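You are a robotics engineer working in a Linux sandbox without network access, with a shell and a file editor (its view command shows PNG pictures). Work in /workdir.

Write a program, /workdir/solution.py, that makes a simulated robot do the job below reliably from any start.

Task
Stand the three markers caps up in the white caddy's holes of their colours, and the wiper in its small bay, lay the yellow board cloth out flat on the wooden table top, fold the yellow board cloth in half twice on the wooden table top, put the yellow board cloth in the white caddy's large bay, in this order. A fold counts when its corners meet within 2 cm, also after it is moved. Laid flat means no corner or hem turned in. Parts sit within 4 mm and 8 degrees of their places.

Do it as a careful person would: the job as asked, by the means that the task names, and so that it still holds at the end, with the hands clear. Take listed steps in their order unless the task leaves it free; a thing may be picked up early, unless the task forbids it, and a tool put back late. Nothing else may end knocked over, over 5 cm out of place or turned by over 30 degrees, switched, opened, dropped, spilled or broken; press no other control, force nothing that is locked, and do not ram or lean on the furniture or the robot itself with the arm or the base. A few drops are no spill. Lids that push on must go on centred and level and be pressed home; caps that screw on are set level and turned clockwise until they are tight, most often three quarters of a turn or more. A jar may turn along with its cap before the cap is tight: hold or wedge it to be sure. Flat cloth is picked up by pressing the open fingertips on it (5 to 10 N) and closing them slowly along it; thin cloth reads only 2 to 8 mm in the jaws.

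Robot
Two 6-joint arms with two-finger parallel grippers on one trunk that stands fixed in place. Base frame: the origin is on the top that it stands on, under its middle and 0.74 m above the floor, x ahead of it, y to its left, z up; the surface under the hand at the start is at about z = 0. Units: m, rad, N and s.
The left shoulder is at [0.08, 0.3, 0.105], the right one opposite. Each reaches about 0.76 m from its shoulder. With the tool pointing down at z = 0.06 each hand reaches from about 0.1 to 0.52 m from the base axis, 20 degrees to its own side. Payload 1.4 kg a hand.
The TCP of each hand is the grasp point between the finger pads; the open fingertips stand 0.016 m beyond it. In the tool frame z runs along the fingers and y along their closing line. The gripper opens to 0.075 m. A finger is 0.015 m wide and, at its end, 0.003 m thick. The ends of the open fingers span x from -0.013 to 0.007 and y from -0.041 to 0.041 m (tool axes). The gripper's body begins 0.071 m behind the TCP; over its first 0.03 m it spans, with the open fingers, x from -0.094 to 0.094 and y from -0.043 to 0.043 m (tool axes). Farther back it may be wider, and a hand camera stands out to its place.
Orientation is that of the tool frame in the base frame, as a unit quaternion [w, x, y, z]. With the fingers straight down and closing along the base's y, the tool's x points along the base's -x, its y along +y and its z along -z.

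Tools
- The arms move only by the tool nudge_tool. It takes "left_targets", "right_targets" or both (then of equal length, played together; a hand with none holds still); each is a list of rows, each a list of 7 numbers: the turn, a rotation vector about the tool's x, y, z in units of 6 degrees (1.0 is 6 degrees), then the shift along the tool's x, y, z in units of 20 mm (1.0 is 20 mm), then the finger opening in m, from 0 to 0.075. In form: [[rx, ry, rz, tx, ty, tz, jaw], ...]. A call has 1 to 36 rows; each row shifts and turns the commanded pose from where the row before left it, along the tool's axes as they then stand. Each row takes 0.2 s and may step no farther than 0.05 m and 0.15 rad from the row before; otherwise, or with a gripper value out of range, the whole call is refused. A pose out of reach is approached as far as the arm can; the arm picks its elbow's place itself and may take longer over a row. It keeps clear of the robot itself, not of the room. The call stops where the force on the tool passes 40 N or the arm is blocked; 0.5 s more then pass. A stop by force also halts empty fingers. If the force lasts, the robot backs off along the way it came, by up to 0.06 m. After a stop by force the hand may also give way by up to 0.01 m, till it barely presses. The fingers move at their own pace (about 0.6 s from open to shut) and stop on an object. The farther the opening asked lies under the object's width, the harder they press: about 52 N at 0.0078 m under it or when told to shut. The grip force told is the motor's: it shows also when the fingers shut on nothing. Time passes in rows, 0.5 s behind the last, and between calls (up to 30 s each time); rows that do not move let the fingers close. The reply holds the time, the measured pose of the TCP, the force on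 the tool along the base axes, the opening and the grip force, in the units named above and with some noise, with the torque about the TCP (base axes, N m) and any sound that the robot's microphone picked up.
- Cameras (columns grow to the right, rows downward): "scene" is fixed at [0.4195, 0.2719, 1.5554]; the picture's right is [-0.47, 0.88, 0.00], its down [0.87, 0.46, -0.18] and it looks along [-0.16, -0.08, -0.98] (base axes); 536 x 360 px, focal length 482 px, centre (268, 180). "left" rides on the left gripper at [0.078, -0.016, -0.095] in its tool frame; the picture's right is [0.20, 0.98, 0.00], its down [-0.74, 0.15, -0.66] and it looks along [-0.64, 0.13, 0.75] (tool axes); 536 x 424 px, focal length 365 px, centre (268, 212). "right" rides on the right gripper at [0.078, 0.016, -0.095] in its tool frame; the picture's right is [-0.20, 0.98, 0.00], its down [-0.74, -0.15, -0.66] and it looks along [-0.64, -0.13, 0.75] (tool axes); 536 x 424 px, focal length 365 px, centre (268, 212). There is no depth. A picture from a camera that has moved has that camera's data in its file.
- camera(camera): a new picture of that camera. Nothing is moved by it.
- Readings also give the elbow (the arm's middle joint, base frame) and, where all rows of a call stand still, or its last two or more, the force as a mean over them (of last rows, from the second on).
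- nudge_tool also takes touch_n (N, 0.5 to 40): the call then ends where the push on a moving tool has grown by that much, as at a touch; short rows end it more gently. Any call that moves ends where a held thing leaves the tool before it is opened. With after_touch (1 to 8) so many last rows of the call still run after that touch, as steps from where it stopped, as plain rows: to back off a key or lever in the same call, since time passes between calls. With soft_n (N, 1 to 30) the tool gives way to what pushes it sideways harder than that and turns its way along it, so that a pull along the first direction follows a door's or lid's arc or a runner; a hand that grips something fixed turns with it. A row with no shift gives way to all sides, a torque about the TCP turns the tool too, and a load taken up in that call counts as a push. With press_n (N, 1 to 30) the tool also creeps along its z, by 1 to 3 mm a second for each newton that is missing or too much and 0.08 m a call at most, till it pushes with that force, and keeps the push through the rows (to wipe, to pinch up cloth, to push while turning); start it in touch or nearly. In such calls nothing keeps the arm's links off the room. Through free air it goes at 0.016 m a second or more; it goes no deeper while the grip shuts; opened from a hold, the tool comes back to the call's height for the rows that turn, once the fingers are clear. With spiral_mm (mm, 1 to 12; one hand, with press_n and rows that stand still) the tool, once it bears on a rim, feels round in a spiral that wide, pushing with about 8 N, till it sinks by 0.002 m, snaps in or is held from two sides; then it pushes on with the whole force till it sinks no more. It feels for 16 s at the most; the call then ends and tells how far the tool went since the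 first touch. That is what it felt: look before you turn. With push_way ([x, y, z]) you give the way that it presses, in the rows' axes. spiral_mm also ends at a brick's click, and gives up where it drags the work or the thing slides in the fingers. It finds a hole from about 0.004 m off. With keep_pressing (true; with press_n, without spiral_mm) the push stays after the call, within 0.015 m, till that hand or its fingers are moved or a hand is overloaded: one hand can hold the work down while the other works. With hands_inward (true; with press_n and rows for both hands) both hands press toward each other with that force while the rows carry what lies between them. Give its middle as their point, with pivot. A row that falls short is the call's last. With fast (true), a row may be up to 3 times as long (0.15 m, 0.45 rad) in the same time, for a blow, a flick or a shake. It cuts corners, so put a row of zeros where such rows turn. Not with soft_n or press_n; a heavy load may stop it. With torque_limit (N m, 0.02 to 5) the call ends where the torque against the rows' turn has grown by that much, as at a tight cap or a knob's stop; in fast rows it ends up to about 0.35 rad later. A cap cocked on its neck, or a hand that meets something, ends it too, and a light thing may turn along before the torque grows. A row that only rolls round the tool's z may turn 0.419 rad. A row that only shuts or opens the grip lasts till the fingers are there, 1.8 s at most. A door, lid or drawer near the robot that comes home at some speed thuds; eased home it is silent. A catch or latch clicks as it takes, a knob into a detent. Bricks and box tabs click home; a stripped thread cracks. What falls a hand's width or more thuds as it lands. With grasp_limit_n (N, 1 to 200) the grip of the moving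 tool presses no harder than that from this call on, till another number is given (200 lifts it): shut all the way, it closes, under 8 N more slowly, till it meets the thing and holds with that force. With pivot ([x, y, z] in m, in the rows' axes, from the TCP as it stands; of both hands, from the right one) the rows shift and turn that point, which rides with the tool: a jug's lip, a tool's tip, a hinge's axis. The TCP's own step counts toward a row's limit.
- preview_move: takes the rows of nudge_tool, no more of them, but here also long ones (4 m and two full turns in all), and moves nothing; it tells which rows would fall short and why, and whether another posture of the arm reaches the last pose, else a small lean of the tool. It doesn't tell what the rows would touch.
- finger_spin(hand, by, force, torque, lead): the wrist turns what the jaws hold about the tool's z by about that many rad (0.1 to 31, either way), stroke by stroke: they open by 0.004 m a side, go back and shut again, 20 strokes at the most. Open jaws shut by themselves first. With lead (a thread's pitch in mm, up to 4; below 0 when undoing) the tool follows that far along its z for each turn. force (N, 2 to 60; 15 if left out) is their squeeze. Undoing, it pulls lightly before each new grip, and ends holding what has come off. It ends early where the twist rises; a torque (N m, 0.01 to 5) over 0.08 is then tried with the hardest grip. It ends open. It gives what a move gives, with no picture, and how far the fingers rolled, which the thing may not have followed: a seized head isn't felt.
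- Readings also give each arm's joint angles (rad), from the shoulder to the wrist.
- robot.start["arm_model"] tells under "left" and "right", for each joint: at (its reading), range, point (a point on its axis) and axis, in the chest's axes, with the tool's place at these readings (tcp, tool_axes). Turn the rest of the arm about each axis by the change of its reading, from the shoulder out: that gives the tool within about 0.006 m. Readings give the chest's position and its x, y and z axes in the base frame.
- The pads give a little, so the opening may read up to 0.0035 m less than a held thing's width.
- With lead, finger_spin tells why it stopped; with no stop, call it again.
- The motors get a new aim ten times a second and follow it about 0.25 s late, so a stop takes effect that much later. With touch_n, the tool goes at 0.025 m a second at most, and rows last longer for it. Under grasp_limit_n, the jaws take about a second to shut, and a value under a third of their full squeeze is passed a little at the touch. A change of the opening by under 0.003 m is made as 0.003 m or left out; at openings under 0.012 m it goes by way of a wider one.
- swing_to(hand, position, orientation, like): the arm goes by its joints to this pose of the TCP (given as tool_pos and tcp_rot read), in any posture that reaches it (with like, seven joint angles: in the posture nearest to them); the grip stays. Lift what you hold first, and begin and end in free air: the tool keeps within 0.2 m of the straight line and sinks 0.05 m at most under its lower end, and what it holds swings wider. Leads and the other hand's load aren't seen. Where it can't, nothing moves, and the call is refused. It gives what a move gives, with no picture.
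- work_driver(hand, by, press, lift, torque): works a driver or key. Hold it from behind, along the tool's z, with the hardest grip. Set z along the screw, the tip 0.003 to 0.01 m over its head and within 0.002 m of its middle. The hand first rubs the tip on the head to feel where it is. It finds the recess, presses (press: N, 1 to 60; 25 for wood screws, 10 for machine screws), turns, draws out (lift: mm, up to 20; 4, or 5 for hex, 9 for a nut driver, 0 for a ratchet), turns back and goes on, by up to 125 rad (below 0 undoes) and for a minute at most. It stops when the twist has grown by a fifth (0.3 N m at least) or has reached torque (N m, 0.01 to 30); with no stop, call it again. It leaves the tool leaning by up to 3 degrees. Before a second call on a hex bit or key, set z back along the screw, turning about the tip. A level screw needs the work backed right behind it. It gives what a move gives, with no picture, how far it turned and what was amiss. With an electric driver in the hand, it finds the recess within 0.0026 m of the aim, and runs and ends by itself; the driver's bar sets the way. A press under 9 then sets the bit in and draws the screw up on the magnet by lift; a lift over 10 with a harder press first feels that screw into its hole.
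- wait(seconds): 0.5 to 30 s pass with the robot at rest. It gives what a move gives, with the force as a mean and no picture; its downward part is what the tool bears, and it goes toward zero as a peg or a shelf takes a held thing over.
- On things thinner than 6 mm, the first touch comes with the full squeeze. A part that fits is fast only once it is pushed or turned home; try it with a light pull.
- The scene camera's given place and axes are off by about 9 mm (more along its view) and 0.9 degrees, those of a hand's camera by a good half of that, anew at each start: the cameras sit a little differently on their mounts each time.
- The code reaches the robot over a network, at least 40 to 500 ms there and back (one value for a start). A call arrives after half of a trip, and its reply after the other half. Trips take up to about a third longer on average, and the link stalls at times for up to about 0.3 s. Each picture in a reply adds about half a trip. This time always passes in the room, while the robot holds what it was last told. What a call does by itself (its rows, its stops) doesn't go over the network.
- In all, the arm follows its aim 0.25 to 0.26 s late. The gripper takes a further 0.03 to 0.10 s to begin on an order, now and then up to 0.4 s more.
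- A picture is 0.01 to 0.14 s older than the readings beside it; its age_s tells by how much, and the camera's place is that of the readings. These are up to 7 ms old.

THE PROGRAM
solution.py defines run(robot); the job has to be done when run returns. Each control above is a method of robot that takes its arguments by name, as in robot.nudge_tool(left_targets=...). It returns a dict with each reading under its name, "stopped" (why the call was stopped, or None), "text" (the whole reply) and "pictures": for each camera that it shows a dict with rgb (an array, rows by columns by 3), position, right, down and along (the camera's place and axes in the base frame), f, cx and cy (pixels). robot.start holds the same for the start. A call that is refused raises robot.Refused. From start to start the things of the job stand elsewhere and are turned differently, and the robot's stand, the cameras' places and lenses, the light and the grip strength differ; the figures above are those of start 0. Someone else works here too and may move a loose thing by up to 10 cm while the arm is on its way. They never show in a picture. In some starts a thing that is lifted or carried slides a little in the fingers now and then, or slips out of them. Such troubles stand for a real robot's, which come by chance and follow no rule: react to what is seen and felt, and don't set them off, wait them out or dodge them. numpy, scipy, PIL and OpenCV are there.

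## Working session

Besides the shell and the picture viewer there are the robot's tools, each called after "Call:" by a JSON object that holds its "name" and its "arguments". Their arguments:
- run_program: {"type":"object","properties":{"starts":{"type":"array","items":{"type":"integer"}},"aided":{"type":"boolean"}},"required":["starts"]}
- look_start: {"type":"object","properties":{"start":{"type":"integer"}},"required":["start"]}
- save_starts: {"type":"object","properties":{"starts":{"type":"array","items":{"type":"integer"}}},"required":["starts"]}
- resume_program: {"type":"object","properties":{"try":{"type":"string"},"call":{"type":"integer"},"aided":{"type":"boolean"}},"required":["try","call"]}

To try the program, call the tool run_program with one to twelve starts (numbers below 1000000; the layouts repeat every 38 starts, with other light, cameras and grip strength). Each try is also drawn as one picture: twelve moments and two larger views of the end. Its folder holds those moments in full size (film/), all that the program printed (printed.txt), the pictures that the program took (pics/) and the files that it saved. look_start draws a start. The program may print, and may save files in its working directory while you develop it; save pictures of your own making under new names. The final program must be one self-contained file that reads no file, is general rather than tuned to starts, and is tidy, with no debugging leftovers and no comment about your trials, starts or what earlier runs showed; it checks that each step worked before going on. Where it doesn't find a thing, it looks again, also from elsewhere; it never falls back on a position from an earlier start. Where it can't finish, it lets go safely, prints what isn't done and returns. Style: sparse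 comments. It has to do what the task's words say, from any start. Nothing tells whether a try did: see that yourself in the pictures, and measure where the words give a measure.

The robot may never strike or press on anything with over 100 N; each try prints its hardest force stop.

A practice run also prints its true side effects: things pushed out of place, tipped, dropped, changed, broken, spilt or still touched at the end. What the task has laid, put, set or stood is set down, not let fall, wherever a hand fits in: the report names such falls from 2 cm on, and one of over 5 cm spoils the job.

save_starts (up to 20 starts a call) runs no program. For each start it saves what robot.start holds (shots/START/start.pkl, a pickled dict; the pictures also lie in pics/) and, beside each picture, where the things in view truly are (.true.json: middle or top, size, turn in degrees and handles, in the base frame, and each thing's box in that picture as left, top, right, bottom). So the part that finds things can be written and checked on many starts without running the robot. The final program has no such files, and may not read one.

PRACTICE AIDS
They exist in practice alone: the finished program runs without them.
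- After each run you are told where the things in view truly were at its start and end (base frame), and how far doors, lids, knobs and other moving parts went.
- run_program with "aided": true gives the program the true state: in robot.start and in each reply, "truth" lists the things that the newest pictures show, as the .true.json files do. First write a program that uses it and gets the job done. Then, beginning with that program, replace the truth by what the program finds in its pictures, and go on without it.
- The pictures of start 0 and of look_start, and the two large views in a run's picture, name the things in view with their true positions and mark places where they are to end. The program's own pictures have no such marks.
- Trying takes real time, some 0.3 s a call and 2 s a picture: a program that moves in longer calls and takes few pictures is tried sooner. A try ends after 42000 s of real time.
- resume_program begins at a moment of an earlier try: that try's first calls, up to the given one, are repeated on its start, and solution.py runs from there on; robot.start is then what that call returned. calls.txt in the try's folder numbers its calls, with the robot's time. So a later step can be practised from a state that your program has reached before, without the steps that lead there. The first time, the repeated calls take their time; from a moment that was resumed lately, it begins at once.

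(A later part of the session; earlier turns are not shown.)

```bash
cd /workdir; cat dev/src/a_base.py dev/src/e_calibration.py
```

```text
"""Tidies markers, a wiper and a board cloth into a caddy with a two-armed robot."""
from contextlib import suppress
from copy import copy
from functools import partial
from itertools import cycle, product

import cv2
import numpy as np
from scipy import ndimage
from scipy.optimize import least_squares
from scipy.spatial.transform import Rotation

UP = np.array([0.0, 0.0, 1.0])
DOWN = np.diag([-1.0, 1.0, -1.0])
JOINTS = [0, 1, 3, 4, 5, 6]
ELBOW = np.eye(6)[2]
JAW_OPEN = 0.075
TIP = 0.016
rad = np.radians


class Failed(Exception):
    """A step could not be done."""


class Setback(Failed):
    """Something went amiss that another try may mend."""


def rot(vector):
    return cv2.Rodrigues(np.array(vector, float))[0]


def rotvec(matrix):
    return Rotation.from_matrix(matrix).as_rotvec()


def nearest_rotation(matrix):
    u, _, v = np.linalg.svd(matrix)
    return u @ v


def unit(vector):
    return np.asarray(vector, float) / (np.linalg.norm(vector) + 1e-12)


def distance(a, b):
    return float(np.linalg.norm(np.subtract(a, b)))


def wrap(angle, period=2 * np.pi):
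    return (angle + period / 2) % period - period / 2


def bearing(vector):
    return float(np.arctan2(vector[1], vector[0]))


def heading(angle):
    return np.array([np.cos(angle), np.sin(angle), 0.0])


def at_height(point, z):
    return np.array([point[0], point[1], z], float)


def crossing(lines):
    """The point nearest to these lines, each a point and a way, and how far they miss it."""
    planes, start = [np.eye(3) - np.outer(way, way) for _, way in lines], lines[-1][0]
    pull = sum(plane @ (point - start) for plane, (point, _) in zip(planes, lines))
    nearest = start + np.linalg.lstsq(sum(planes), pull, rcond=1e-6)[0]
    return nearest, max(np.linalg.norm(plane @ (nearest - point)) for plane, (point, _) in zip(planes, lines))


def frame(position, axes):
    pose = np.eye(4)
    pose[:3, :3], pose[:3, 3] = axes, position
    return pose


def flat_frame(x, y, yaw, z=0.0):
    return frame([x, y, z], rot(yaw * UP))


def twist(vector):
    return frame(vector[3:6], rot(vector[:3]))


def inverse(pose):
    return frame(-pose[:3, :3].T @ pose[:3, 3], pose[:3, :3].T)


def apply(pose, points):
    return np.asarray(points, float) @ pose[:3, :3].T + pose[:3, 3]


def shifted(pose, shift):
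    return frame(pose[:3, 3] + shift, pose[:3, :3])


def blend(a, b, share):
    turn = rotvec(a[:3, :3].T @ b[:3, :3])
    return frame(a[:3, 3] + share * (b[:3, 3] - a[:3, 3]), a[:3, :3] @ rot(share * turn))


def pointing(position, yaw, lean=0.0):
    """Tool pose with the fingers down, leaning forward along yaw; the jaws close across yaw."""
    return frame(position, rot(yaw * UP) @ rot([0, -lean, 0]) @ DOWN)


class Camera:
    def __init__(self, pose, picture):
        self.pose, self.f = pose, picture["f"]
        self.centre = np.array([picture["cx"], picture["cy"]]) - 0.5
        self.position = pose[:3, 3]

    def project(self, points):
        local = (np.asarray(points, float) - self.position) @ self.pose[:3, :3]
        return local[..., :2] / np.maximum(local[..., 2:], 1e-3) * self.f + self.centre

    def rays(self, pixels):
        flat = (np.asarray(pixels, float) - self.centre) / self.f
        return np.concatenate([flat, np.ones_like(flat[..., :1])], -1) @ self.pose[:3, :3].T

    def on_plane(self, pixels, z):
        rays = self.rays(pixels)
        return self.position + rays * (z - self.position[2]) / np.minimum(rays[..., 2:], -1e-3)


def given_pose(picture):
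    axes = np.array([picture["right"], picture["down"], picture["along"]]).T
    return frame(picture["position"], nearest_rotation(axes))


class Arm:
    """Kinematics of one arm. Its offsets (six of the joints, three of the base) and its camera mount get calibrated."""

    def __init__(self, side, start):
        model, chest = start["arm_model"][side], np.array(start["chest position"])
        self.side = side
        self.at = np.array(model["at"])[JOINTS]
        self.limits = np.array(model["range"])[JOINTS]
        self.points = np.array(model["point"])[JOINTS] + chest
        self.axes = np.array([unit(a) for a in np.array(model["axis"])[JOINTS]])
        self.home = frame(model["tcp"] + chest, nearest_rotation(np.array(model["tool_axes"]).T))
        self.base = at_height(self.points[0], 0.0)
        self.offsets = np.zeros(9)
        self.jaw = start[side + "_width"]
        self.load = np.zeros((0, 3))
        self.read(start)
        self.given_mount = inverse(self.read_pose) @ given_pose(start["pictures"][side])
        self.mount = self.given_mount

    def read(self, reply):
        w, x, y, z = reply[self.side + "_tcp_rot"]
        self.read_pose = frame(reply[self.side + "_tool_pos"], Rotation.from_quat([x, y, z, w]).as_matrix())
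        self.joints = np.array(reply[self.side + "_joint angles"])[JOINTS]
        self.width, self.squeeze = reply[self.side + "_width"], reply[self.side + "_grasp_force"]

    def links(self, joints, offsets):
        pose, points, axes = frame(offsets[6:], np.eye(3)), [], []
        for point, axis, angle in zip(self.points, self.axes, joints + offsets[:6] - self.at):
            points.append(apply(pose, point))
            axes.append(pose[:3, :3] @ axis)
            turn = rot(axis * angle)
            pose = pose @ frame(point - turn @ point, turn)
        return pose @ self.home, np.array(points), np.array(axes)

    def forward(self, joints):
        """The tool's pose as it is read at these joint readings."""
        return self.links(joints, np.zeros(9))[0]

    def true_pose(self, joints):
        return self.links(joints, self.offsets)[0]

    def skeleton(self, joints):
        """Points along the links, the hand and its camera."""
        pose, points, _ = self.links(joints, self.offsets)
        bends = np.r_[points, apply(pose, [[0, 0, -0.1], [0.1, 0, -0.11], [0, 0, -0.09], [0, 0, -0.02]])]
        return np.concatenate([np.linspace(a, b, int(distance(a, b) / 0.025) + 2) for a, b in zip(bends, bends[1:])])

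    def correction(self, joints, offsets=None):
        return self.links(joints, self.offsets if offsets is None else offsets)[0] @ inverse(self.forward(joints))

    @property
    def pose(self):
        return self.correction(self.joints) @ self.read_pose

    @property
    def position(self):
        return self.pose[:3, 3]

    def solve(self, goal, seed=None, margin=0.02):
        """Joint readings that put the true tool at the goal, or None."""
        if seed is None:
            toward = bearing(goal[:3, 3] - self.base) * self.axes[0, 2]
            seed = [toward, 0.5, 1.4, 1.2, 1.57, 0.0]
        lowest, highest = self.limits[:, 0] + margin + 3 * max(margin, 0) * ELBOW, self.limits[:, 1] - margin
        joints, sizes = seed + ELBOW * max(0.3 - seed[2], 0), [np.inf] * 4
        for _ in range(40):
            pose, points, axes = self.links(joints, self.offsets)
            error = np.r_[goal[:3, 3] - pose[:3, 3], 0.3 * rotvec(goal[:3, :3] @ pose[:3, :3].T)]
            sizes.append(np.linalg.norm(error))
            if sizes[-1] < 1e-4:
                return joints
            if sizes[-1] > 0.9 * sizes[-5]:
                break
            jacobian = np.c_[np.cross(axes, pose[:3, 3] - points), 0.3 * axes].T
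            step = np.linalg.solve(jacobian.T @ jacobian + 2e-5 * np.eye(6), jacobian.T @ error)
            step *= min(1.0, 0.5 / np.abs(step).max())
            joints = np.clip(joints + step, lowest, highest)
        return None

    def within_reach(self, goal, seed=None, margin=0.05):
        """The goal, leaning away from the arm's base (or back) by as little as it takes to reach it."""
        across = np.cross(unit(at_height(goal[:3, 3], 0.0) - self.base), UP)
        for lean in rad([0, 4, 8, 12, 16, 20, -8, 25, 30, -16, 36, 42, 50, 60, 70]):
            pose = frame(goal[:3, 3], rot(across * lean) @ goal[:3, :3])
            if self.solve(pose, seed, margin) is not None:
                return pose
        raise Setback(f"the {self.side} hand cannot reach {np.round(goal[:3, 3], 2)}")

    def trace(self, poses, joints):
        """Joint readings along straight lines through the poses."""
        route, count = [], 4 if len(poses) < 5 else 1
        for a, b in zip(poses, poses[1:]):
            for k in range(count):
                joints = self.solve(blend(a, b, (k + 1) / count), joints, margin=-0.03)
                if joints is None:
                    raise Setback(f"the {self.side} hand cannot reach {np.round(b[:3, 3], 2)}")
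                route.append(joints)
        return route


def unpack(pose):
    return np.r_[rotvec(pose[:3, :3]), pose[:3, 3]]


class Calibration:
    """Fits the arms' joint offsets and camera mounts, and the caddy's pose, to views of it and of the open fingers."""

    ARM_SPREAD = [0.008, 0.008, 0.012] + [0.04] * 3 + [0.002] * 3 + [0.007] * 3 + [0.004] * 3
    SPREAD = np.array(2 * ARM_SPREAD + [0.004, 0.004, 0.3, 0.1, 0.1, 0.002])
    NOISE = np.diag(np.r_[[rad(0.15)] * 3, [0.001] * 3] ** 2)

    def __init__(self, arms, caddy):
        self.arms, self.guess, self.caddy = arms, caddy, caddy
        self.state = np.zeros(len(self.SPREAD))
        self.sightings, self.rings, self.tips = [], [], {}
        self.backdrops = {arm: [] for arm in arms}

    def add_edges(self, view, search=False):
        fit = fit_caddy(view, self.caddy, search)
        if fit.share > 0.62:
            whiten = np.linalg.cholesky(np.linalg.inv(fit.covariance + self.NOISE)).T
            self.sightings.append((view, inverse(view.camera.pose) @ fit.pose, whiten))

    def add_rings(self, view, colours):
        for colour, hole in zip(colours, HOLES):
            expected = view.camera.project(apply(self.caddy, hole))
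            pixels = sorted(map(view.camera.project, find_rings(view, colour)), key=lambda pixel: distance(pixel, expected))
            if pixels and distance(pixels[0], expected) < 130:
                self.rings.append((view, hole, pixels[0]))

    def add_fingers(self, view):
        """Only the fingers stay dark in all pictures."""
        self.backdrops[view.arm].append(view.grey.max(2))
        brightness = np.float32(np.percentile(self.backdrops[view.arm], 80, axis=0))
        for sign in (-1, 1):
            point = finger_points(FINGERTIP, view.width, sign)
            pixel = find_fingertip(brightness, Camera(view.arm.given_mount, view.picture).project(point))
            if pixel is not None:
                self.tips[view.arm, sign] = view, point, pixel

    def split(self, state):
        """Whatever the offsets, the tool's position is about right in the rest posture."""
        values, arms = state * self.SPREAD, {}
        for arm, part in zip(self.arms, values[:-6].reshape(2, -1)):
            strayed = arm.links(arm.at, np.r_[part[:6], 0, 0, 0])[0][:3, 3] - arm.home[:3, 3]
            arms[arm] = np.r_[part[:6], part[6:9] - strayed], arm.given_mount @ twist(part[9:])
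        return arms, self.guess @ twist(values[-6:])

    def misses(self, state):
        arms, caddy = self.split(state)
        eyes = {view: inverse(caddy) @ view.arm.correction(view.joints, arms[view.arm][0]) @ view.read_pose @ arms[view.arm][1]
                for view in {entry[0] for entry in self.sightings + self.rings}}
        edges = [whiten @ unpack(seen @ eyes[view]) for view, seen, whiten in self.sightings]
        rings = [(Camera(eyes[view], view.picture).project(hole) - pixel) / 2 for view, hole, pixel in self.rings]
        tips = [Camera(arms[view.arm][1], view.picture).project(point) - pixel for view, point, pixel in self.tips.values()]
        return np.concatenate([*edges, *rings, *tips, state])

    def solve(self):
        """Updates the arms and returns each view's misfit, in units of its noise."""
        result = least_squares(self.misses, self.state, loss="soft_l1", f_scale=2.0, ftol=1e-3, max_nfev=20)
        self.state = result.x
        arms, self.caddy = self.split(self.state)
        for arm in self.arms:
            arm.offsets, arm.mount = arms[arm]
        return np.sqrt(np.mean(result.fun[:6 * len(self.sightings)].reshape(-1, 6) ** 2, 1))
```

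```bash
cd /workdir; cat dev/src/b_motion.py dev/src/h_outline.py dev/src/k_main.py
```

```text
CLUTTER_TOP, ARM_GAP = 0.095, 0.125
PARK = {"left": rad(45), "right": rad(5)}
HAND_POINTS = np.array([(x, y * side, z) for side in (-1, 1) for x, y, z in (
    (0, 0.04, TIP), (-0.094, 0.043, -0.071), (0.1, 0.043, -0.071), (0.11, 0.03, -0.11), (-0.04, 0.04, -0.18))])


def as_rows(poses, jaws):
    steps = [inverse(a) @ b for a, b in zip(poses, poses[1:])]
    return [np.r_[rotvec(step[:3, :3]) / rad(6), step[:3, 3] / 0.02, min(jaw, JAW_OPEN)].tolist() for step, jaw in zip(steps, jaws)]


class Body:
    """Moves the arms through true poses and keeps their readings."""

    def __init__(self, robot):
        self.robot = robot
        self.left, self.right = Arm("left", robot.start), Arm("right", robot.start)
        self.posts = []

    def call(self, tool, **arguments):
        reply = getattr(self.robot, tool)(**arguments)
        if "clock" in reply:
            self.left.read(reply)
            self.right.read(reply)
        return reply

    def play(self, paths, openings=None, **options):
        """Runs paths of read poses, one row a pose. Returns why it stopped early, or None."""
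        rows = {}
        for arm, path in paths.items():
            jaws = [arm.jaw] * len(path) if openings is None else arm.jaw * np.array(openings)
            rows[arm.side + "_targets"], arm.jaw = as_rows([arm.read_pose] + path, jaws), jaws[-1]
        for first in range(0, len(next(iter(rows.values()))), 36):
            stopped = self.call("nudge_tool", **{k: v[first:first + 36] for k, v in rows.items()}, **options)["stopped"]
            if stopped:
                return stopped
        return None

    def follow(self, routes, speed, spin=0.66, **options):
        """Runs equally long lists of joint readings together, in rows that start and end softly."""
        curves = {arm: [arm.read_pose] + [arm.forward(joints) for joints in route] for arm, route in routes.items()}
        cost = np.max([[max(distance(a[:3, 3], b[:3, 3]) / speed, np.linalg.norm(rotvec(a[:3, :3].T @ b[:3, :3])) / spin, 1e-6)
                        for a, b in zip(curve, curve[1:])] for curve in curves.values()], 0)
        times = np.r_[0, np.cumsum(cost)]
        count = int(np.ceil(times[-1] / 0.2))
        weights = np.ones(count + 1 if count > 1 else 1)
        weights[[0, -1]] = 0.5
        marks = np.interp(np.cumsum(weights) / weights.sum() * times[-1], times, np.arange(len(times)))
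        indices = np.minimum(marks.astype(int), len(cost) - 1)
        stopped = self.play({arm: [blend(curve[i], curve[i + 1], m - i) for i, m in zip(indices, marks)]
                             for arm, curve in curves.items()}, **options)
        if not stopped and max(distance(arm.read_pose[:3, 3], curve[-1][:3, 3]) for arm, curve in curves.items()) > 0.035:
            return "the arm fell short"
        return stopped

    def glide(self, routes, speed=0.15, **options):
        """Straight lines through the true poses of each arm's route."""
        return self.follow({arm: arm.trace([arm.pose] + route, arm.joints) for arm, route in routes.items()}, speed, **options)

    def go(self, arm, *route, speed=0.15, **options):
        return self.glide({arm: list(route)}, speed, **options)

    def allows(self, arm, route):
        """Whether the hand can follow the route, with room to spare toward its base."""
        route = [shifted(pose, 0.008 * unit(arm.base - at_height(pose[:3, 3], 0))) for pose in route]
        try:
            poses = [arm.forward(joints) for joints in arm.trace([arm.pose] + route, arm.joints)]
        except Setback:
            return False
        rows = as_rows([arm.read_pose] + poses, [arm.jaw] * len(poses))
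        return "short" not in self.robot.preview_move(**{arm.side + "_targets": rows})["text"]

    def miss(self, arm, goal):
        """How far, seen from above, the load or else the TCP is from where the goal would have it."""
        points = arm.load if len(arm.load) else np.zeros((1, 3))
        return np.linalg.norm((apply(arm.pose, points) - apply(goal, points))[:, :2], axis=1).max()

    def settle(self, arm, goal, tolerance=0.001, tries=4):
        """Friction holds each joint back, but by the same amount whenever it comes from the same side."""
        route = arm.trace([arm.pose, goal, shifted(goal, -0.01 * UP)], arm.joints)
        joints, side = route[3], np.sign(route[-1] - route[3])
        if np.abs(joints - arm.joints).max() > 0.06:
            self.follow({arm: route[:3] + [joints - 0.02 * side]}, 0.1)
        for _ in range(tries):
            self.play({arm: [arm.forward(joints - back * side) for back in (0.018, 0.018, 0.011, 0.005, 0)]})
            if self.miss(arm, goal) < tolerance and abs(arm.position[2] - goal[2, 3]) < 0.003:
                break

    def grip(self, jaws, rows=1, **options):
        for arm, jaw in jaws.items():
            arm.jaw = jaw
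        return self.play({arm: [arm.read_pose] * rows for arm in jaws}, **options)

    def gap(self, left, right):
        """The distance between the arms at these joint readings."""
        return np.linalg.norm(self.left.skeleton(left)[:, None] - self.right.skeleton(right), axis=2).min()

    def headroom(self, arm, joints):
        """How far the hand and its load are above whatever may stand on the table."""
        points = apply(arm.true_pose(joints), np.r_[HAND_POINTS, arm.load])
        tops = np.full(len(points), CLUTTER_TOP)
        for post in self.posts:
            tops = np.maximum(tops, post[2] + np.minimum(0.015, 0.15 - 1.4 * np.linalg.norm(points[:, :2] - post[:2], axis=1)))
        return float((points[:, 2] - tops).min())

    def over_posts(self, pose):
        """The pose, raised if the fingers would come near a standing marker."""
        return shifted(pose, 0.055 * UP * any(distance(pose[:2, 3], post[:2]) < 0.085 for post in self.posts))

    def rise(self, arm, joints):
        """Joint readings on the way straight up from these ones until the hand is clear."""
        route, start = [joints], arm.true_pose(joints)
        for height in np.arange(0.015, 0.2, 0.015):
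            if self.headroom(arm, route[-1]) > 0:
                break
            pose = arm.within_reach(shifted(start, UP * height), route[-1], margin=0.0)
            route.append(arm.solve(pose, route[-1], margin=0.0))
        return route

    def passage(self, arm, start, goal):
        """Joint readings that lead up from the start, over everything and down to the goal."""
        up, down = self.rise(arm, start), self.rise(arm, goal)[::-1]
        shares = np.linspace(0, 1, 21)[1:-1, None]
        for hump in np.arange(0, 0.8, 0.05):
            over = up[-1] + shares * (down[0] - up[-1]) - hump * np.sin(np.pi * shares) * np.eye(6)[1]
            if min(self.headroom(arm, joints) for joints in over) > -0.005:
                break
        return up[1:] + list(over) + down

    def rehearse(self, legs):
        """The routes for these goals in turn, and how near they bring the arms to each other."""
        now, plan, gaps = {arm: arm.joints for arm in (self.left, self.right)}, [], []
        for leg in legs:
            routes = {arm: self.passage(arm, now[arm], goal) for arm, goal in leg.items()}
            longest = max(map(len, routes.values()))
            plan.append({arm: route + route[-1:] * (longest - len(route)) for arm, route in routes.items()})
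            for k in range(longest):
                now.update({arm: route[k] for arm, route in plan[-1].items()})
                gaps.append(self.gap(*now.values()))
        return min(gaps), plan

    def parking(self, arm):
        return arm.solve(pointing(arm.base + 0.2 * heading(PARK[arm.side]) + 0.14 * UP, PARK[arm.side], 0.2))

    def travel(self, goals, speed=0.22):
        """Takes each arm to a pose or to joint readings, from free air to free air. An empty hand gives way."""
        goals = {arm: goal if np.ndim(goal) == 1 else arm.solve(goal) for arm, goal in goals.items()}
        if any(goal is None for goal in goals.values()):
            raise Setback("a place is out of reach")
        singly = [{arm: goal} for arm, goal in goals.items()]
        orders = [[goals]] + [singly, singly[::-1]] * (len(goals) > 1)
        orders += [[{arm: self.parking(arm)}] + sorted(singly, key=lambda leg: arm in leg)
                   for arm in (self.right, self.left) if arm.jaw > 0 and list(goals) != [arm]]
        for _ in range(3):
            plans = []
            for legs in orders:
                plans.append(self.rehearse(legs))
                if plans[-1][0] > min(ARM_GAP, self.gap(self.left.joints, self.right.joints) - 0.005):
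                    break
            stopped = None
            for routes in max(plans, key=lambda plan: plan[0])[1]:
                stopped = stopped or self.follow(routes, speed)
            if not stopped:
                return
        raise Setback(f"an arm was stopped on its way: {stopped}")

    def park(self, *arms):
        for arm in arms:
            arm.jaw = JAW_OPEN
        self.travel({arm: self.parking(arm) for arm in arms})


CLOTH_SIDE = 0.295
TABLE = Plan((-0.05, 0.65), (-0.3, 0.9), 0.002)


def top_view(views, colours, z):
    """How like the colours each cell of the table is, and how far off the nearest camera that saw it was."""
    total, weights = 0, 1e-9
    for view in views:
        eye = view.camera.position
        weight = (TABLE.draw(view, view.clear, z) > 0.99) / ((TABLE.x - eye[0]) ** 2 + (TABLE.y - eye[1]) ** 2 + eye[2] ** 2) ** 4
        total = total + weight * TABLE.draw(view, np.max([view.likeness(colour) for colour in colours], 0), z)
        weights = weights + weight
    return total / weights, np.float32(weights ** -0.125)


def line_strength(image):
    fine = image - cv2.GaussianBlur(image, (0, 0), 2.5)
    return np.max([np.hypot(*(cv2.filter2D(fine, -1, cv2.getGaborKernel((25, 25), 1.3, angle, 6, 0.3, phase)) for phase in (0, np.pi / 2)))
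                   for angle in rad(np.arange(0, 180, 15))], 0)


def in_sight(fence, spot):
    """The cells that have no fence between them and this cell of the diagonal."""
    cells = np.indices(fence.shape)
    return ~np.any([fence[tuple(np.int32(cells + share * (spot - cells) + 0.5))] for share in np.linspace(0, 1, 120)], 0)


def corner_spread(view, corner, inward, thickness):
    """How far apart the corners of a stack of cloth are. Hems show as fine lines, which fence off the top layer."""
    steps = np.arange(-0.03, 0.062, 0.0005)
    cells = corner + steps[:, None, None] * (rot(rad(45) * UP) @ inward) + steps[:, None] * (rot(rad(-45) * UP) @ inward)
    pixels = view.camera.project(cells)
    clear = sample(view.clear, pixels) > 0.99
    cloth = ndimage.binary_opening(clear & (sample(view.likeness("yellow"), pixels) > 0.5))
    if cloth.mean() < 0.15:
        return np.inf
    strength = line_strength(sample(view.log[..., :2].mean(2), pixels))
    lines = ndimage.label(clear & (strength > 2.5 * np.percentile(strength[cloth], 25)))[0]
    fence = (lines > 0) & (np.bincount(lines.ravel())[lines] > 60)
    patches = ndimage.label(ndimage.binary_opening(clear & in_sight(fence, 165), iterations=3))[0]
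    top = patches == np.bincount(patches[-45:, -45:].ravel(), minlength=2)[1:].argmax() + 1
    if np.sum(top & cloth) < 2000:
        return np.inf
    for _ in range(4):
        level = ndimage.maximum_filter(np.where(top, strength, 0), 3)
        top |= (level > 0) & (strength > level)
    patches = ndimage.label(cloth | top)[0]
    outer, upper = ([cells[mask][np.argmin(cells[mask] @ rot(turn * UP) @ inward)] for turn in rad([-fan, 0, fan])]
                    for mask, fan in ((patches == patches[top][0], 28), (top, 20)))
    ray = corner - view.camera.position
    return max(distance(outer[0], outer[2]), *(distance(a + ray * thickness / ray[2], b) for a, b in product(upper, outer)))


class Corner:
    """A corner of the cloth's outline: its tip, the ways along its edges and into it, and where these edges would meet."""

    def __init__(self, tip, lines):
        self.tip, self.edges, self.apex = tip, [way for _, way in lines], crossing(lines)[0]
        self.inward = unit(sum(self.edges))
        self.is_square = abs(self.edges[0] @ self.edges[1]) < 0.35


class Outline:
    """The cloth's outline on the table, pieced together from views."""

    def __init__(self, views, z=0.002):
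        yellow, ranges = top_view(views, ["yellow"], z)
        self.mask = cv2.morphologyEx(np.uint8(yellow > 0.5), cv2.MORPH_OPEN, np.ones((3, 3), np.uint8))
        contours = cv2.findContours(cv2.morphologyEx(self.mask, cv2.MORPH_CLOSE, np.ones((7, 7), np.uint8)),
                                    cv2.RETR_EXTERNAL, cv2.CHAIN_APPROX_NONE)[0]
        cells = max(contours, key=cv2.contourArea)[:, 0] if contours else np.zeros((1, 2), np.int32)
        self.share = cv2.contourArea(cells) * (TABLE.step / CLOTH_SIDE) ** 2
        self.found = self.share > 0.015
        cells = ndimage.gaussian_filter1d(cells.astype(float), 1.0, axis=0, mode="wrap")
        closed = np.r_[cells, cells[:1]]
        lengths = np.r_[0, np.cumsum(np.linalg.norm(np.diff(closed, axis=0), axis=1))]
        cells = np.stack([np.interp(np.arange(0, lengths[-1] + 1e-6, 1.0), lengths, column) for column in closed.T], 1)
        self.points = np.c_[TABLE.to_table(cells), np.zeros(len(cells))]
        self.ranges = sample(cv2.dilate(ranges, np.ones((5, 5), np.uint8)), cells, 10.0)
        self.seen = self.ranges < 2

    def stretch(self, index, steps):
        return (index + steps) % len(self.points)

    def inward(self, index):
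        behind, ahead = self.points[self.stretch(index, np.array([-12, 12]))]
        return unit(np.cross(ahead - behind, UP))

    def corner(self, index, steps=range(3, 20)):
        lines = []
        for sign in (-1, 1):
            points = self.points[self.stretch(index, sign * np.array(steps))]
            way = np.linalg.svd(points - points.mean(0), full_matrices=False)[2][0]
            lines.append((points.mean(0), way * np.sign(way @ (points[-1] - points[0]))))
        return Corner(self.points[index], lines)

    def tip(self, way):
        """The corner that reaches farthest this way, or None if it is not in sight."""
        index = int(np.argmax(self.points @ way))
        return self.corner(index) if self.found and self.seen[self.stretch(index, np.arange(-4, 5))].all() else None

    def edge(self, near, inward, radius=0.03):
        """Where the outline crosses the line that runs inward through this point, or None."""
        offsets = self.points[self.seen] - at_height(near, 0)
        along = offsets[(np.abs(offsets @ np.cross(UP, inward)) < 0.012) & (np.abs(offsets @ inward) < radius)] @ inward
        return at_height(near, 0) + inward * np.median(along) if self.found and len(along) > 2 else None

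    def quad(self, ahead):
        """The four outermost corners, for sides that run about along and across this way."""
        angle = rad(cv2.minAreaRect(np.float32(self.points[:, :2] * 1000))[2])
        ahead = heading(bearing(ahead) + wrap(angle - bearing(ahead), np.pi / 2))
        return Quad(self, [int(np.argmax(self.points @ (x * ahead + y * np.cross(UP, ahead))))
                           for x, y in ((-1, 1), (-1, -1), (1, -1), (1, 1))])


def cloth_middle(view):
    outline = Outline([view])
    return outline.points.mean(0) if outline.share > 0.06 else None


class Quad:
    """Corners: near left, near right, far right, far left. Side k runs from corner k to the next one."""

    def __init__(self, outline, indices):
        ends, self.share = [outline.corner(index, range(4, 25)) for index in indices], outline.share
        self.corners = np.array([end.apex if end.is_square and distance(end.apex, end.tip) < 0.015 else end.tip for end in ends])
        self.blunts = np.array([distance(outline.corner(index, range(12, 36)).apex, outline.points[index]) for index in indices])
        sides = np.roll(self.corners, -1, 0) - self.corners
        self.lengths = np.linalg.norm(sides, axis=1)
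        self.along = sides / (self.lengths[:, None] + 1e-9)
        self.inward = np.cross(UP, self.along)
        self.skews = np.abs(np.arcsin((self.along * np.roll(self.along, 1, 0)).sum(1).clip(-1, 1)))
        depths = np.abs(((outline.points[:, None] - self.corners) * self.inward).sum(2))
        self.dents = np.array([depths[depths.argmin(1) == k, k].max(initial=0) for k in range(4)])

    def on_side(self, k, inset):
        """The point of side k that is this far from its first corner or, below zero, from its second one."""
        return self.corners[(k + (inset < 0)) % 4] + self.along[k] * inset

    def measures(self, depth, width, slack, dent):
        """Whether it is a rectangle of this size."""
        return (np.abs(self.lengths - [width, depth, width, depth]).max() < slack and self.dents.max() < dent
                and self.skews.max() < rad(10))


def run(robot):
    bench = Bench(robot)
    parts, cloth = Parts(bench), Cloth(bench)
    steps = {"standing the markers in their holes": lambda: [parts.stand_marker(colour) for colour in bench.hole_colours[::-1]],
             "putting the wiper in its bay": parts.stow_wiper,
             "spreading, folding and stowing the cloth": cloth.put_away}
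    try:
        bench.survey()
        for name in list(steps):
            steps[name]()
            del steps[name]
    except (Failed, robot.Refused) as error:
        print(f"Stopped: {error}. Not done: {'; '.join(steps)}.")
        with suppress(Failed, robot.Refused):
            (parts.put_back if len(steps) > 1 else cloth.set_down)()
    with suppress(Failed, robot.Refused):
        bench.body.park(bench.left, bench.right)
```

```bash
cd /workdir; grep -n "== spread" runs/093_start176/log.txt | head -8; awk 'NR>=1' runs/093_start176/log.txt | sed -n "$(grep -n '== spread' runs/093_start176/log.txt | sed -n 6p | cut -d: -f1),+60p" | cut -c1-260; cat dev/rp4.py; cat dev/exp_s10.py dev/var_pinch.py
```

```text
240:== spread call 123 00:31:41
309:== spread call 171 00:37:26
354:== spread call 198 00:39:49
425:== spread call 248 00:44:13
538:== spread call 316 00:48:33
614:== spread call 370 00:55:22
658:== spread call 397 00:56:39
701:== spread call 423 00:57:59
== spread call 370 00:55:22
371 t674.3 l8 [441.4 265.9  48.4] w23.4 g0 f2 roll-2.9 r8 [395.7  -0.2  46.5] w22.7 g0 f2 roll3.4   
372 camera left
  sight [439, 244, 0] [1, 0, 0]
  POINT [440, 253, 0] [3, 2, 0]
373 camera right
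  sight [401, 19, 0] [2, 0, 0]
  POINT [397, 7, 0] [4, 1, 0]
  TRUTH hover [[[447, 278, 1], [395, -13, 3], [200, 12, 10], [155, 283, 14]], 0.86, 0.025]
374 t676.8 l4 [441.6 257.6  16.3] w23.4 g0 f1 roll-3.4 r4 [397.    4.2  16.7] w22.7 g0 f0 roll3.1   
375 t678.0 l2 [441.8 257.6  15.2] w23.4 g0 f5 roll-3.4 r2 [397.    4.1  15.5] w22.7 g0 f4 roll3.1 {'press_n': 6, 'push_way': [0.29237170472259033, 0.0, 0.9563047559625563]}  
376 t679.8 l1 [440.7 257.8  17. ] w1.8 g53 f7 roll-3.2 r1 [397.2   5.8  15.6] w0.0 g41 f7 roll3.2 {'press_n': 6, 'push_way': [0.29237170472259033, 0.0, 0.9563047559625563]}  
377 t681.2 l3 [433.3 259.5  35.7] w1.8 g53 f-1 roll-4.5 r3 [388.6   5.9  32.2] w0.0 g41 f0 roll4.1   
SCOOP {'kind': 'spread', 'arm': 'l', 'n': 377, 'depth': 16, 'gap': 7, 'tilt': 3.5, 'io': -1.0, 'lean': 17, 'true_tilt': 3.4, 'true_gap': 9.2, 'z': -0.9, 'w': 1.8, 'held': True}
SCOOP {'kind': 'spread', 'arm': 'r', 'n': 377, 'depth': 16, 'gap': 7, 'tilt': 3.5, 'io': -0.62, 'lean': 17, 'true_tilt': 3.1, 'true_gap': 7.2, 'z': -0.6, 'w': 0.0, 'held': False}
378 t683.3 r6 [397.3  -4.1  49.8] w24.8 g0 f1 roll3.3   
379 camera right
  sight [404, 24, 0] [0, 0, 0]
  POINT [401, 5, 0] [1, 7, 0]
  TRUTH hover [[[444, 275, 18], [401, -10, 2], [165, 17, 32], [171, 294, 13]], 0.86, 0.032]
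380 t685.4 r4 [398.7  10.8  20.7] w24.8 g0 f2 roll3.2   
381 t686.6 r2 [398.5  10.5  15.7] w24.8 g0 f3 roll3.2 {'press_n': 6, 'push_way': [0.29182637256104904, -0.06104853933044047, 0.9545210548340354]}  
382 t688.4 r1 [400.1  12.   15.6] w0.0 g40 f6 roll2.6 {'press_n': 6, 'push_way': [0.29182637256104904, -0.06104853933044047, 0.9545210548340354]}  
383 t689.8 r3 [391.1  10.6  30.8] w0.0 g41 f-1 roll3.9   
SCOOP {'kind': 'spread', 'arm': 'r', 'n': 383, 'depth': 18, 'gap': 7, 'tilt': 3.5, 'io': -0.61, 'lean': 17, 'true_tilt': 3.2, 'true_gap': 8.5, 'z': -0.4, 'w': 0.0, 'held': False}
  !! spread the fingers closed on nothing
== set_down call 383 00:56:19
384 t691.2 l1 [434.1 259.1  37.2] w39.5 g0 f-1 roll-4.0 r1 [391.1  11.1  34.3] w39.9 g0 f-1 roll3.6   
385 t692.7 l3 [434.8 258.4  86.6] w39.5 g0 f-1 roll-4.2 r3 [390.9  11.5  84.5] w39.9 g0 f-2 roll3.8   
386 t695.0 l7 [258.7 244.7 129. ] w74.5 g0 f0 roll-0.4 r7 [173.6 -29.9 125.6] w74.9 g0 f0 roll0.1   
387 camera left
388 camera right
389 t699.3 l13 [389.7 250.5 124.2] w74.5 g0 f-1 roll0.3 r13 [376.8 -35.8 128.8] w74.9 g0 f-4 roll-0.6   
390 camera left
391 camera right
392 t702.2 l5 [251.5 279.2 126.6] w74.5 g0 f0 roll0.2   
393 camera left
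394 t705.3 l9 [152.2 105.5 121.8] w74.5 g0 f-1 roll0.1   
395 camera left
396 t708.3 l8 [268.  315.9 128.4] w74.5 g0 f1 roll0.3   
397 camera left
  TRUTH measured [[[456, 274, 1], [406, -10, 2], [149, 16, 21], [171, 294, 13]], 0.89, 0.022]
  share 0.88
  quad 0.88 [[167, 285], [153, 22], [400, -12], [452, 272]] [263, 249, 289, 286] dents [7, 12, 7, 14] blunts [11, 6, 3, 5] [0 5 2 7]
== spread call 397 00:56:39
398 t712.0 l9 [446.1 260.1  48.6] w23.4 g0 f1 roll-3.3 r9 [398.8   1.3  39. ] w22.7 g0 f1 roll3.9   
399 camera left
  sight [446, 239, 0] [1, 0, 0]
  POINT [448, 248, 0] [2, 3, 0]
400 camera right
  sight [410, 24, 0] [-1, 0, 0]
  POINT [404, 11, 0] [2, 1, 0]
  TRUTH hover [[[456, 274, 1], [406, -10, 2], [149, 16, 21], [171, 294, 13]], 0.89, 0.022]
401 t714.5 l4 [447.7 253.9  15.3] w23.4 g0 f3 roll-3.3 r4 [405.8  10.8  21.5] w22.7 g0 f1 roll2.9   
402 t715.7 l2 [447.9 253.8  15. ] w23.4 g0 f5 roll-3.1 r2 [405.1  10.4  16.2] w22.7 g0 f-0 roll2.9 {'press_n': 6, 'push_way': [0.2923717047225903, 0.0, 0.9563047559625564]}  
403 t717.5 l1 [447.8 255.3  15.3] w1.8 g53 f7 roll-3.1 r1 [404.8  10.8  15.8] w0.0 g41 f6 roll3.1 {'press_n': 6, 'push_way': [0.2923717047225903, 0.0, 0.9563047559625564]}  
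404 t719.0 l3 [439.9 256.5  34. ] w1.8 g54 f-2 roll-4.2 r3 [396.9   9.9  33.2] w0.0 g41 f-1 roll3.8   
SCOOP {'kind': 'spread', 'arm': 'l', 'n': 404, 'depth': 16, 'gap': 7, 'tilt': 3.5, 'io': -1.0, 'lean': 17, 'true_tilt': 3.1, 'true_gap': 8.8, 'z': -1.1, 'w': 1.8, 'held': True}
SCOOP {'kind': 'spread', 'arm': 'r', 'n': 404, 'depth': 16, 'gap': 7, 'tilt': 3.5, 'io': -0.61, 'lean': 17, 'true_tilt': 2.9, 'true_gap': 9.6, 'z': 0.1, 'w': 0.0, 'held': False}
405 t720.8 r5 [400.9   6.3  50. ] w24.8 g0 f2 roll3.2   
406 camera right
import sys,pickle,numpy as np
def mm(x): return (np.array(x)*1000).round().astype(int).tolist()
for run in sys.argv[1:]:
    T=pickle.load(open(f'/workdir/runs/088_start{run}/trace.pkl','rb')); s=''
    for t in T:
        q=t['quad']
        if not q: s+='? '; continue
        a=t['act']; a='U' if 'h' in a else {'':'s','Cc':'L','CcCcCc':'F'}.get(a,a)
        s+='%d%s '%(round(q['share']*100),a)
    print(run,len(T),s); print()
PEEK = False; BEGAN = time.time(); CAP = 72 * 60
try: VAR = variant()
except Exception: VAR = dict(inset=22)
HEM_INSET = VAR['inset'] / 1000; RNG = random.Random(time.time_ns()); PASSES = 60
def trial(self, quad):
    V = dict(depth=RNG.choice([16, 18.5]), gap=RNG.choice([5.5, 9]), tilt=RNG.choice([2.0, 4.0]), press=RNG.choice([5, 10]), rows=RNG.choice([2, 5]), pre=RNG.choice([0, 9]))
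    log('TRIAL', dict(V, inset=VAR['inset'])); KIND[0] = 'spread'; log('== spread call', COUNT['call'], time.strftime('%H:%M:%S'))
    grasps = self.hem_grasps(quad, 2)
    for g in grasps.values():
        g.depth, g.gap, g.tilt, g.lean = V['depth'] / 1000, V['gap'] / 1000, rad(V['tilt']), HEM_LEAN + 3.5 * max(2 * HEM_INSET - 0.09, 0)
    PV.update(V)
    try: self.hands.scoop(grasps, tries=3)
    finally: PV.update(press=6, rows=2, pre=0)
    v = self.bench.look(self.left); T(self.bench, 'closed')
    span = max(distance(tips_of(self.left), tips_of(self.right)), min(quad.lengths[2], CLOTH_SIDE) - 2 * HEM_INSET)
    self.lay(span, [self.left, self.right])
def advance(self):
    if time.time() - BEGAN > CAP: raise Failed('time')
    looks = square_at(self.spot - 0.03 * AHEAD, 0.23, 0.26)
    outline = self.hands.measure(looks if self.looks else [], 0.002, 0.08); self.looks = looks
    quad = outline.quad(AHEAD); flaw = abs(quad.lengths[2] - CLOTH_SIDE) + quad.dents[2]
    if quad.share > 0.8 and flaw < 0.06 and self.setbacks < 2 and all(0.3 < g.point[0] < self.table_edge - 0.008 for g in self.hem_grasps(quad, 2).values()):
        self.shares = []; trial(self, quad)
    else:
        self.spread(outline, quad)
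    return False
Cloth.advance = advance
run = guarded(run)
import random
PV = dict(press=6, rows=2, pre=0)
def pinch(self, grasps, poses):
    body = self.body
    body.glide({arm: [shifted(pose, 0.01 * UP), shifted(pose, -0.003 * UP)] for arm, pose in poses.items()}, 0.07)
    press = dict(press_n=PV['press'], push_way=downward(poses.values()))
    body.grip({arm: arm.jaw for arm in poses}, PV['rows'], **press)
    for arm, grasp in grasps.items():
        grasp.point = at_height(tips_of(arm), 0) + grasp.inward * ((grasp.point - tips_of(arm)) @ grasp.inward)
    for k, rows in enumerate((1, 2, 2, 2)):
        if k == 0 and PV['pre']:
            if not body.play({arm: [shifted(arm.read_pose, PV['pre'] / 1000 * g.inward)] * 3 for arm, g in grasps.items()}, [1, 0, 0], **press) and all(a.width < 0.006 for a in poses): break
        elif not body.grip({arm: 0.0 for arm in poses}, rows, **press):
            break
    lift = ((0.012, 0), (0.024, 0.002), (0.034, 0.007))
    body.play({arm: [shifted(arm.read_pose, height * UP + slack * grasp.inward) for height, slack in lift]
               for arm, grasp in grasps.items()})
Hands.pinch = pinch
```

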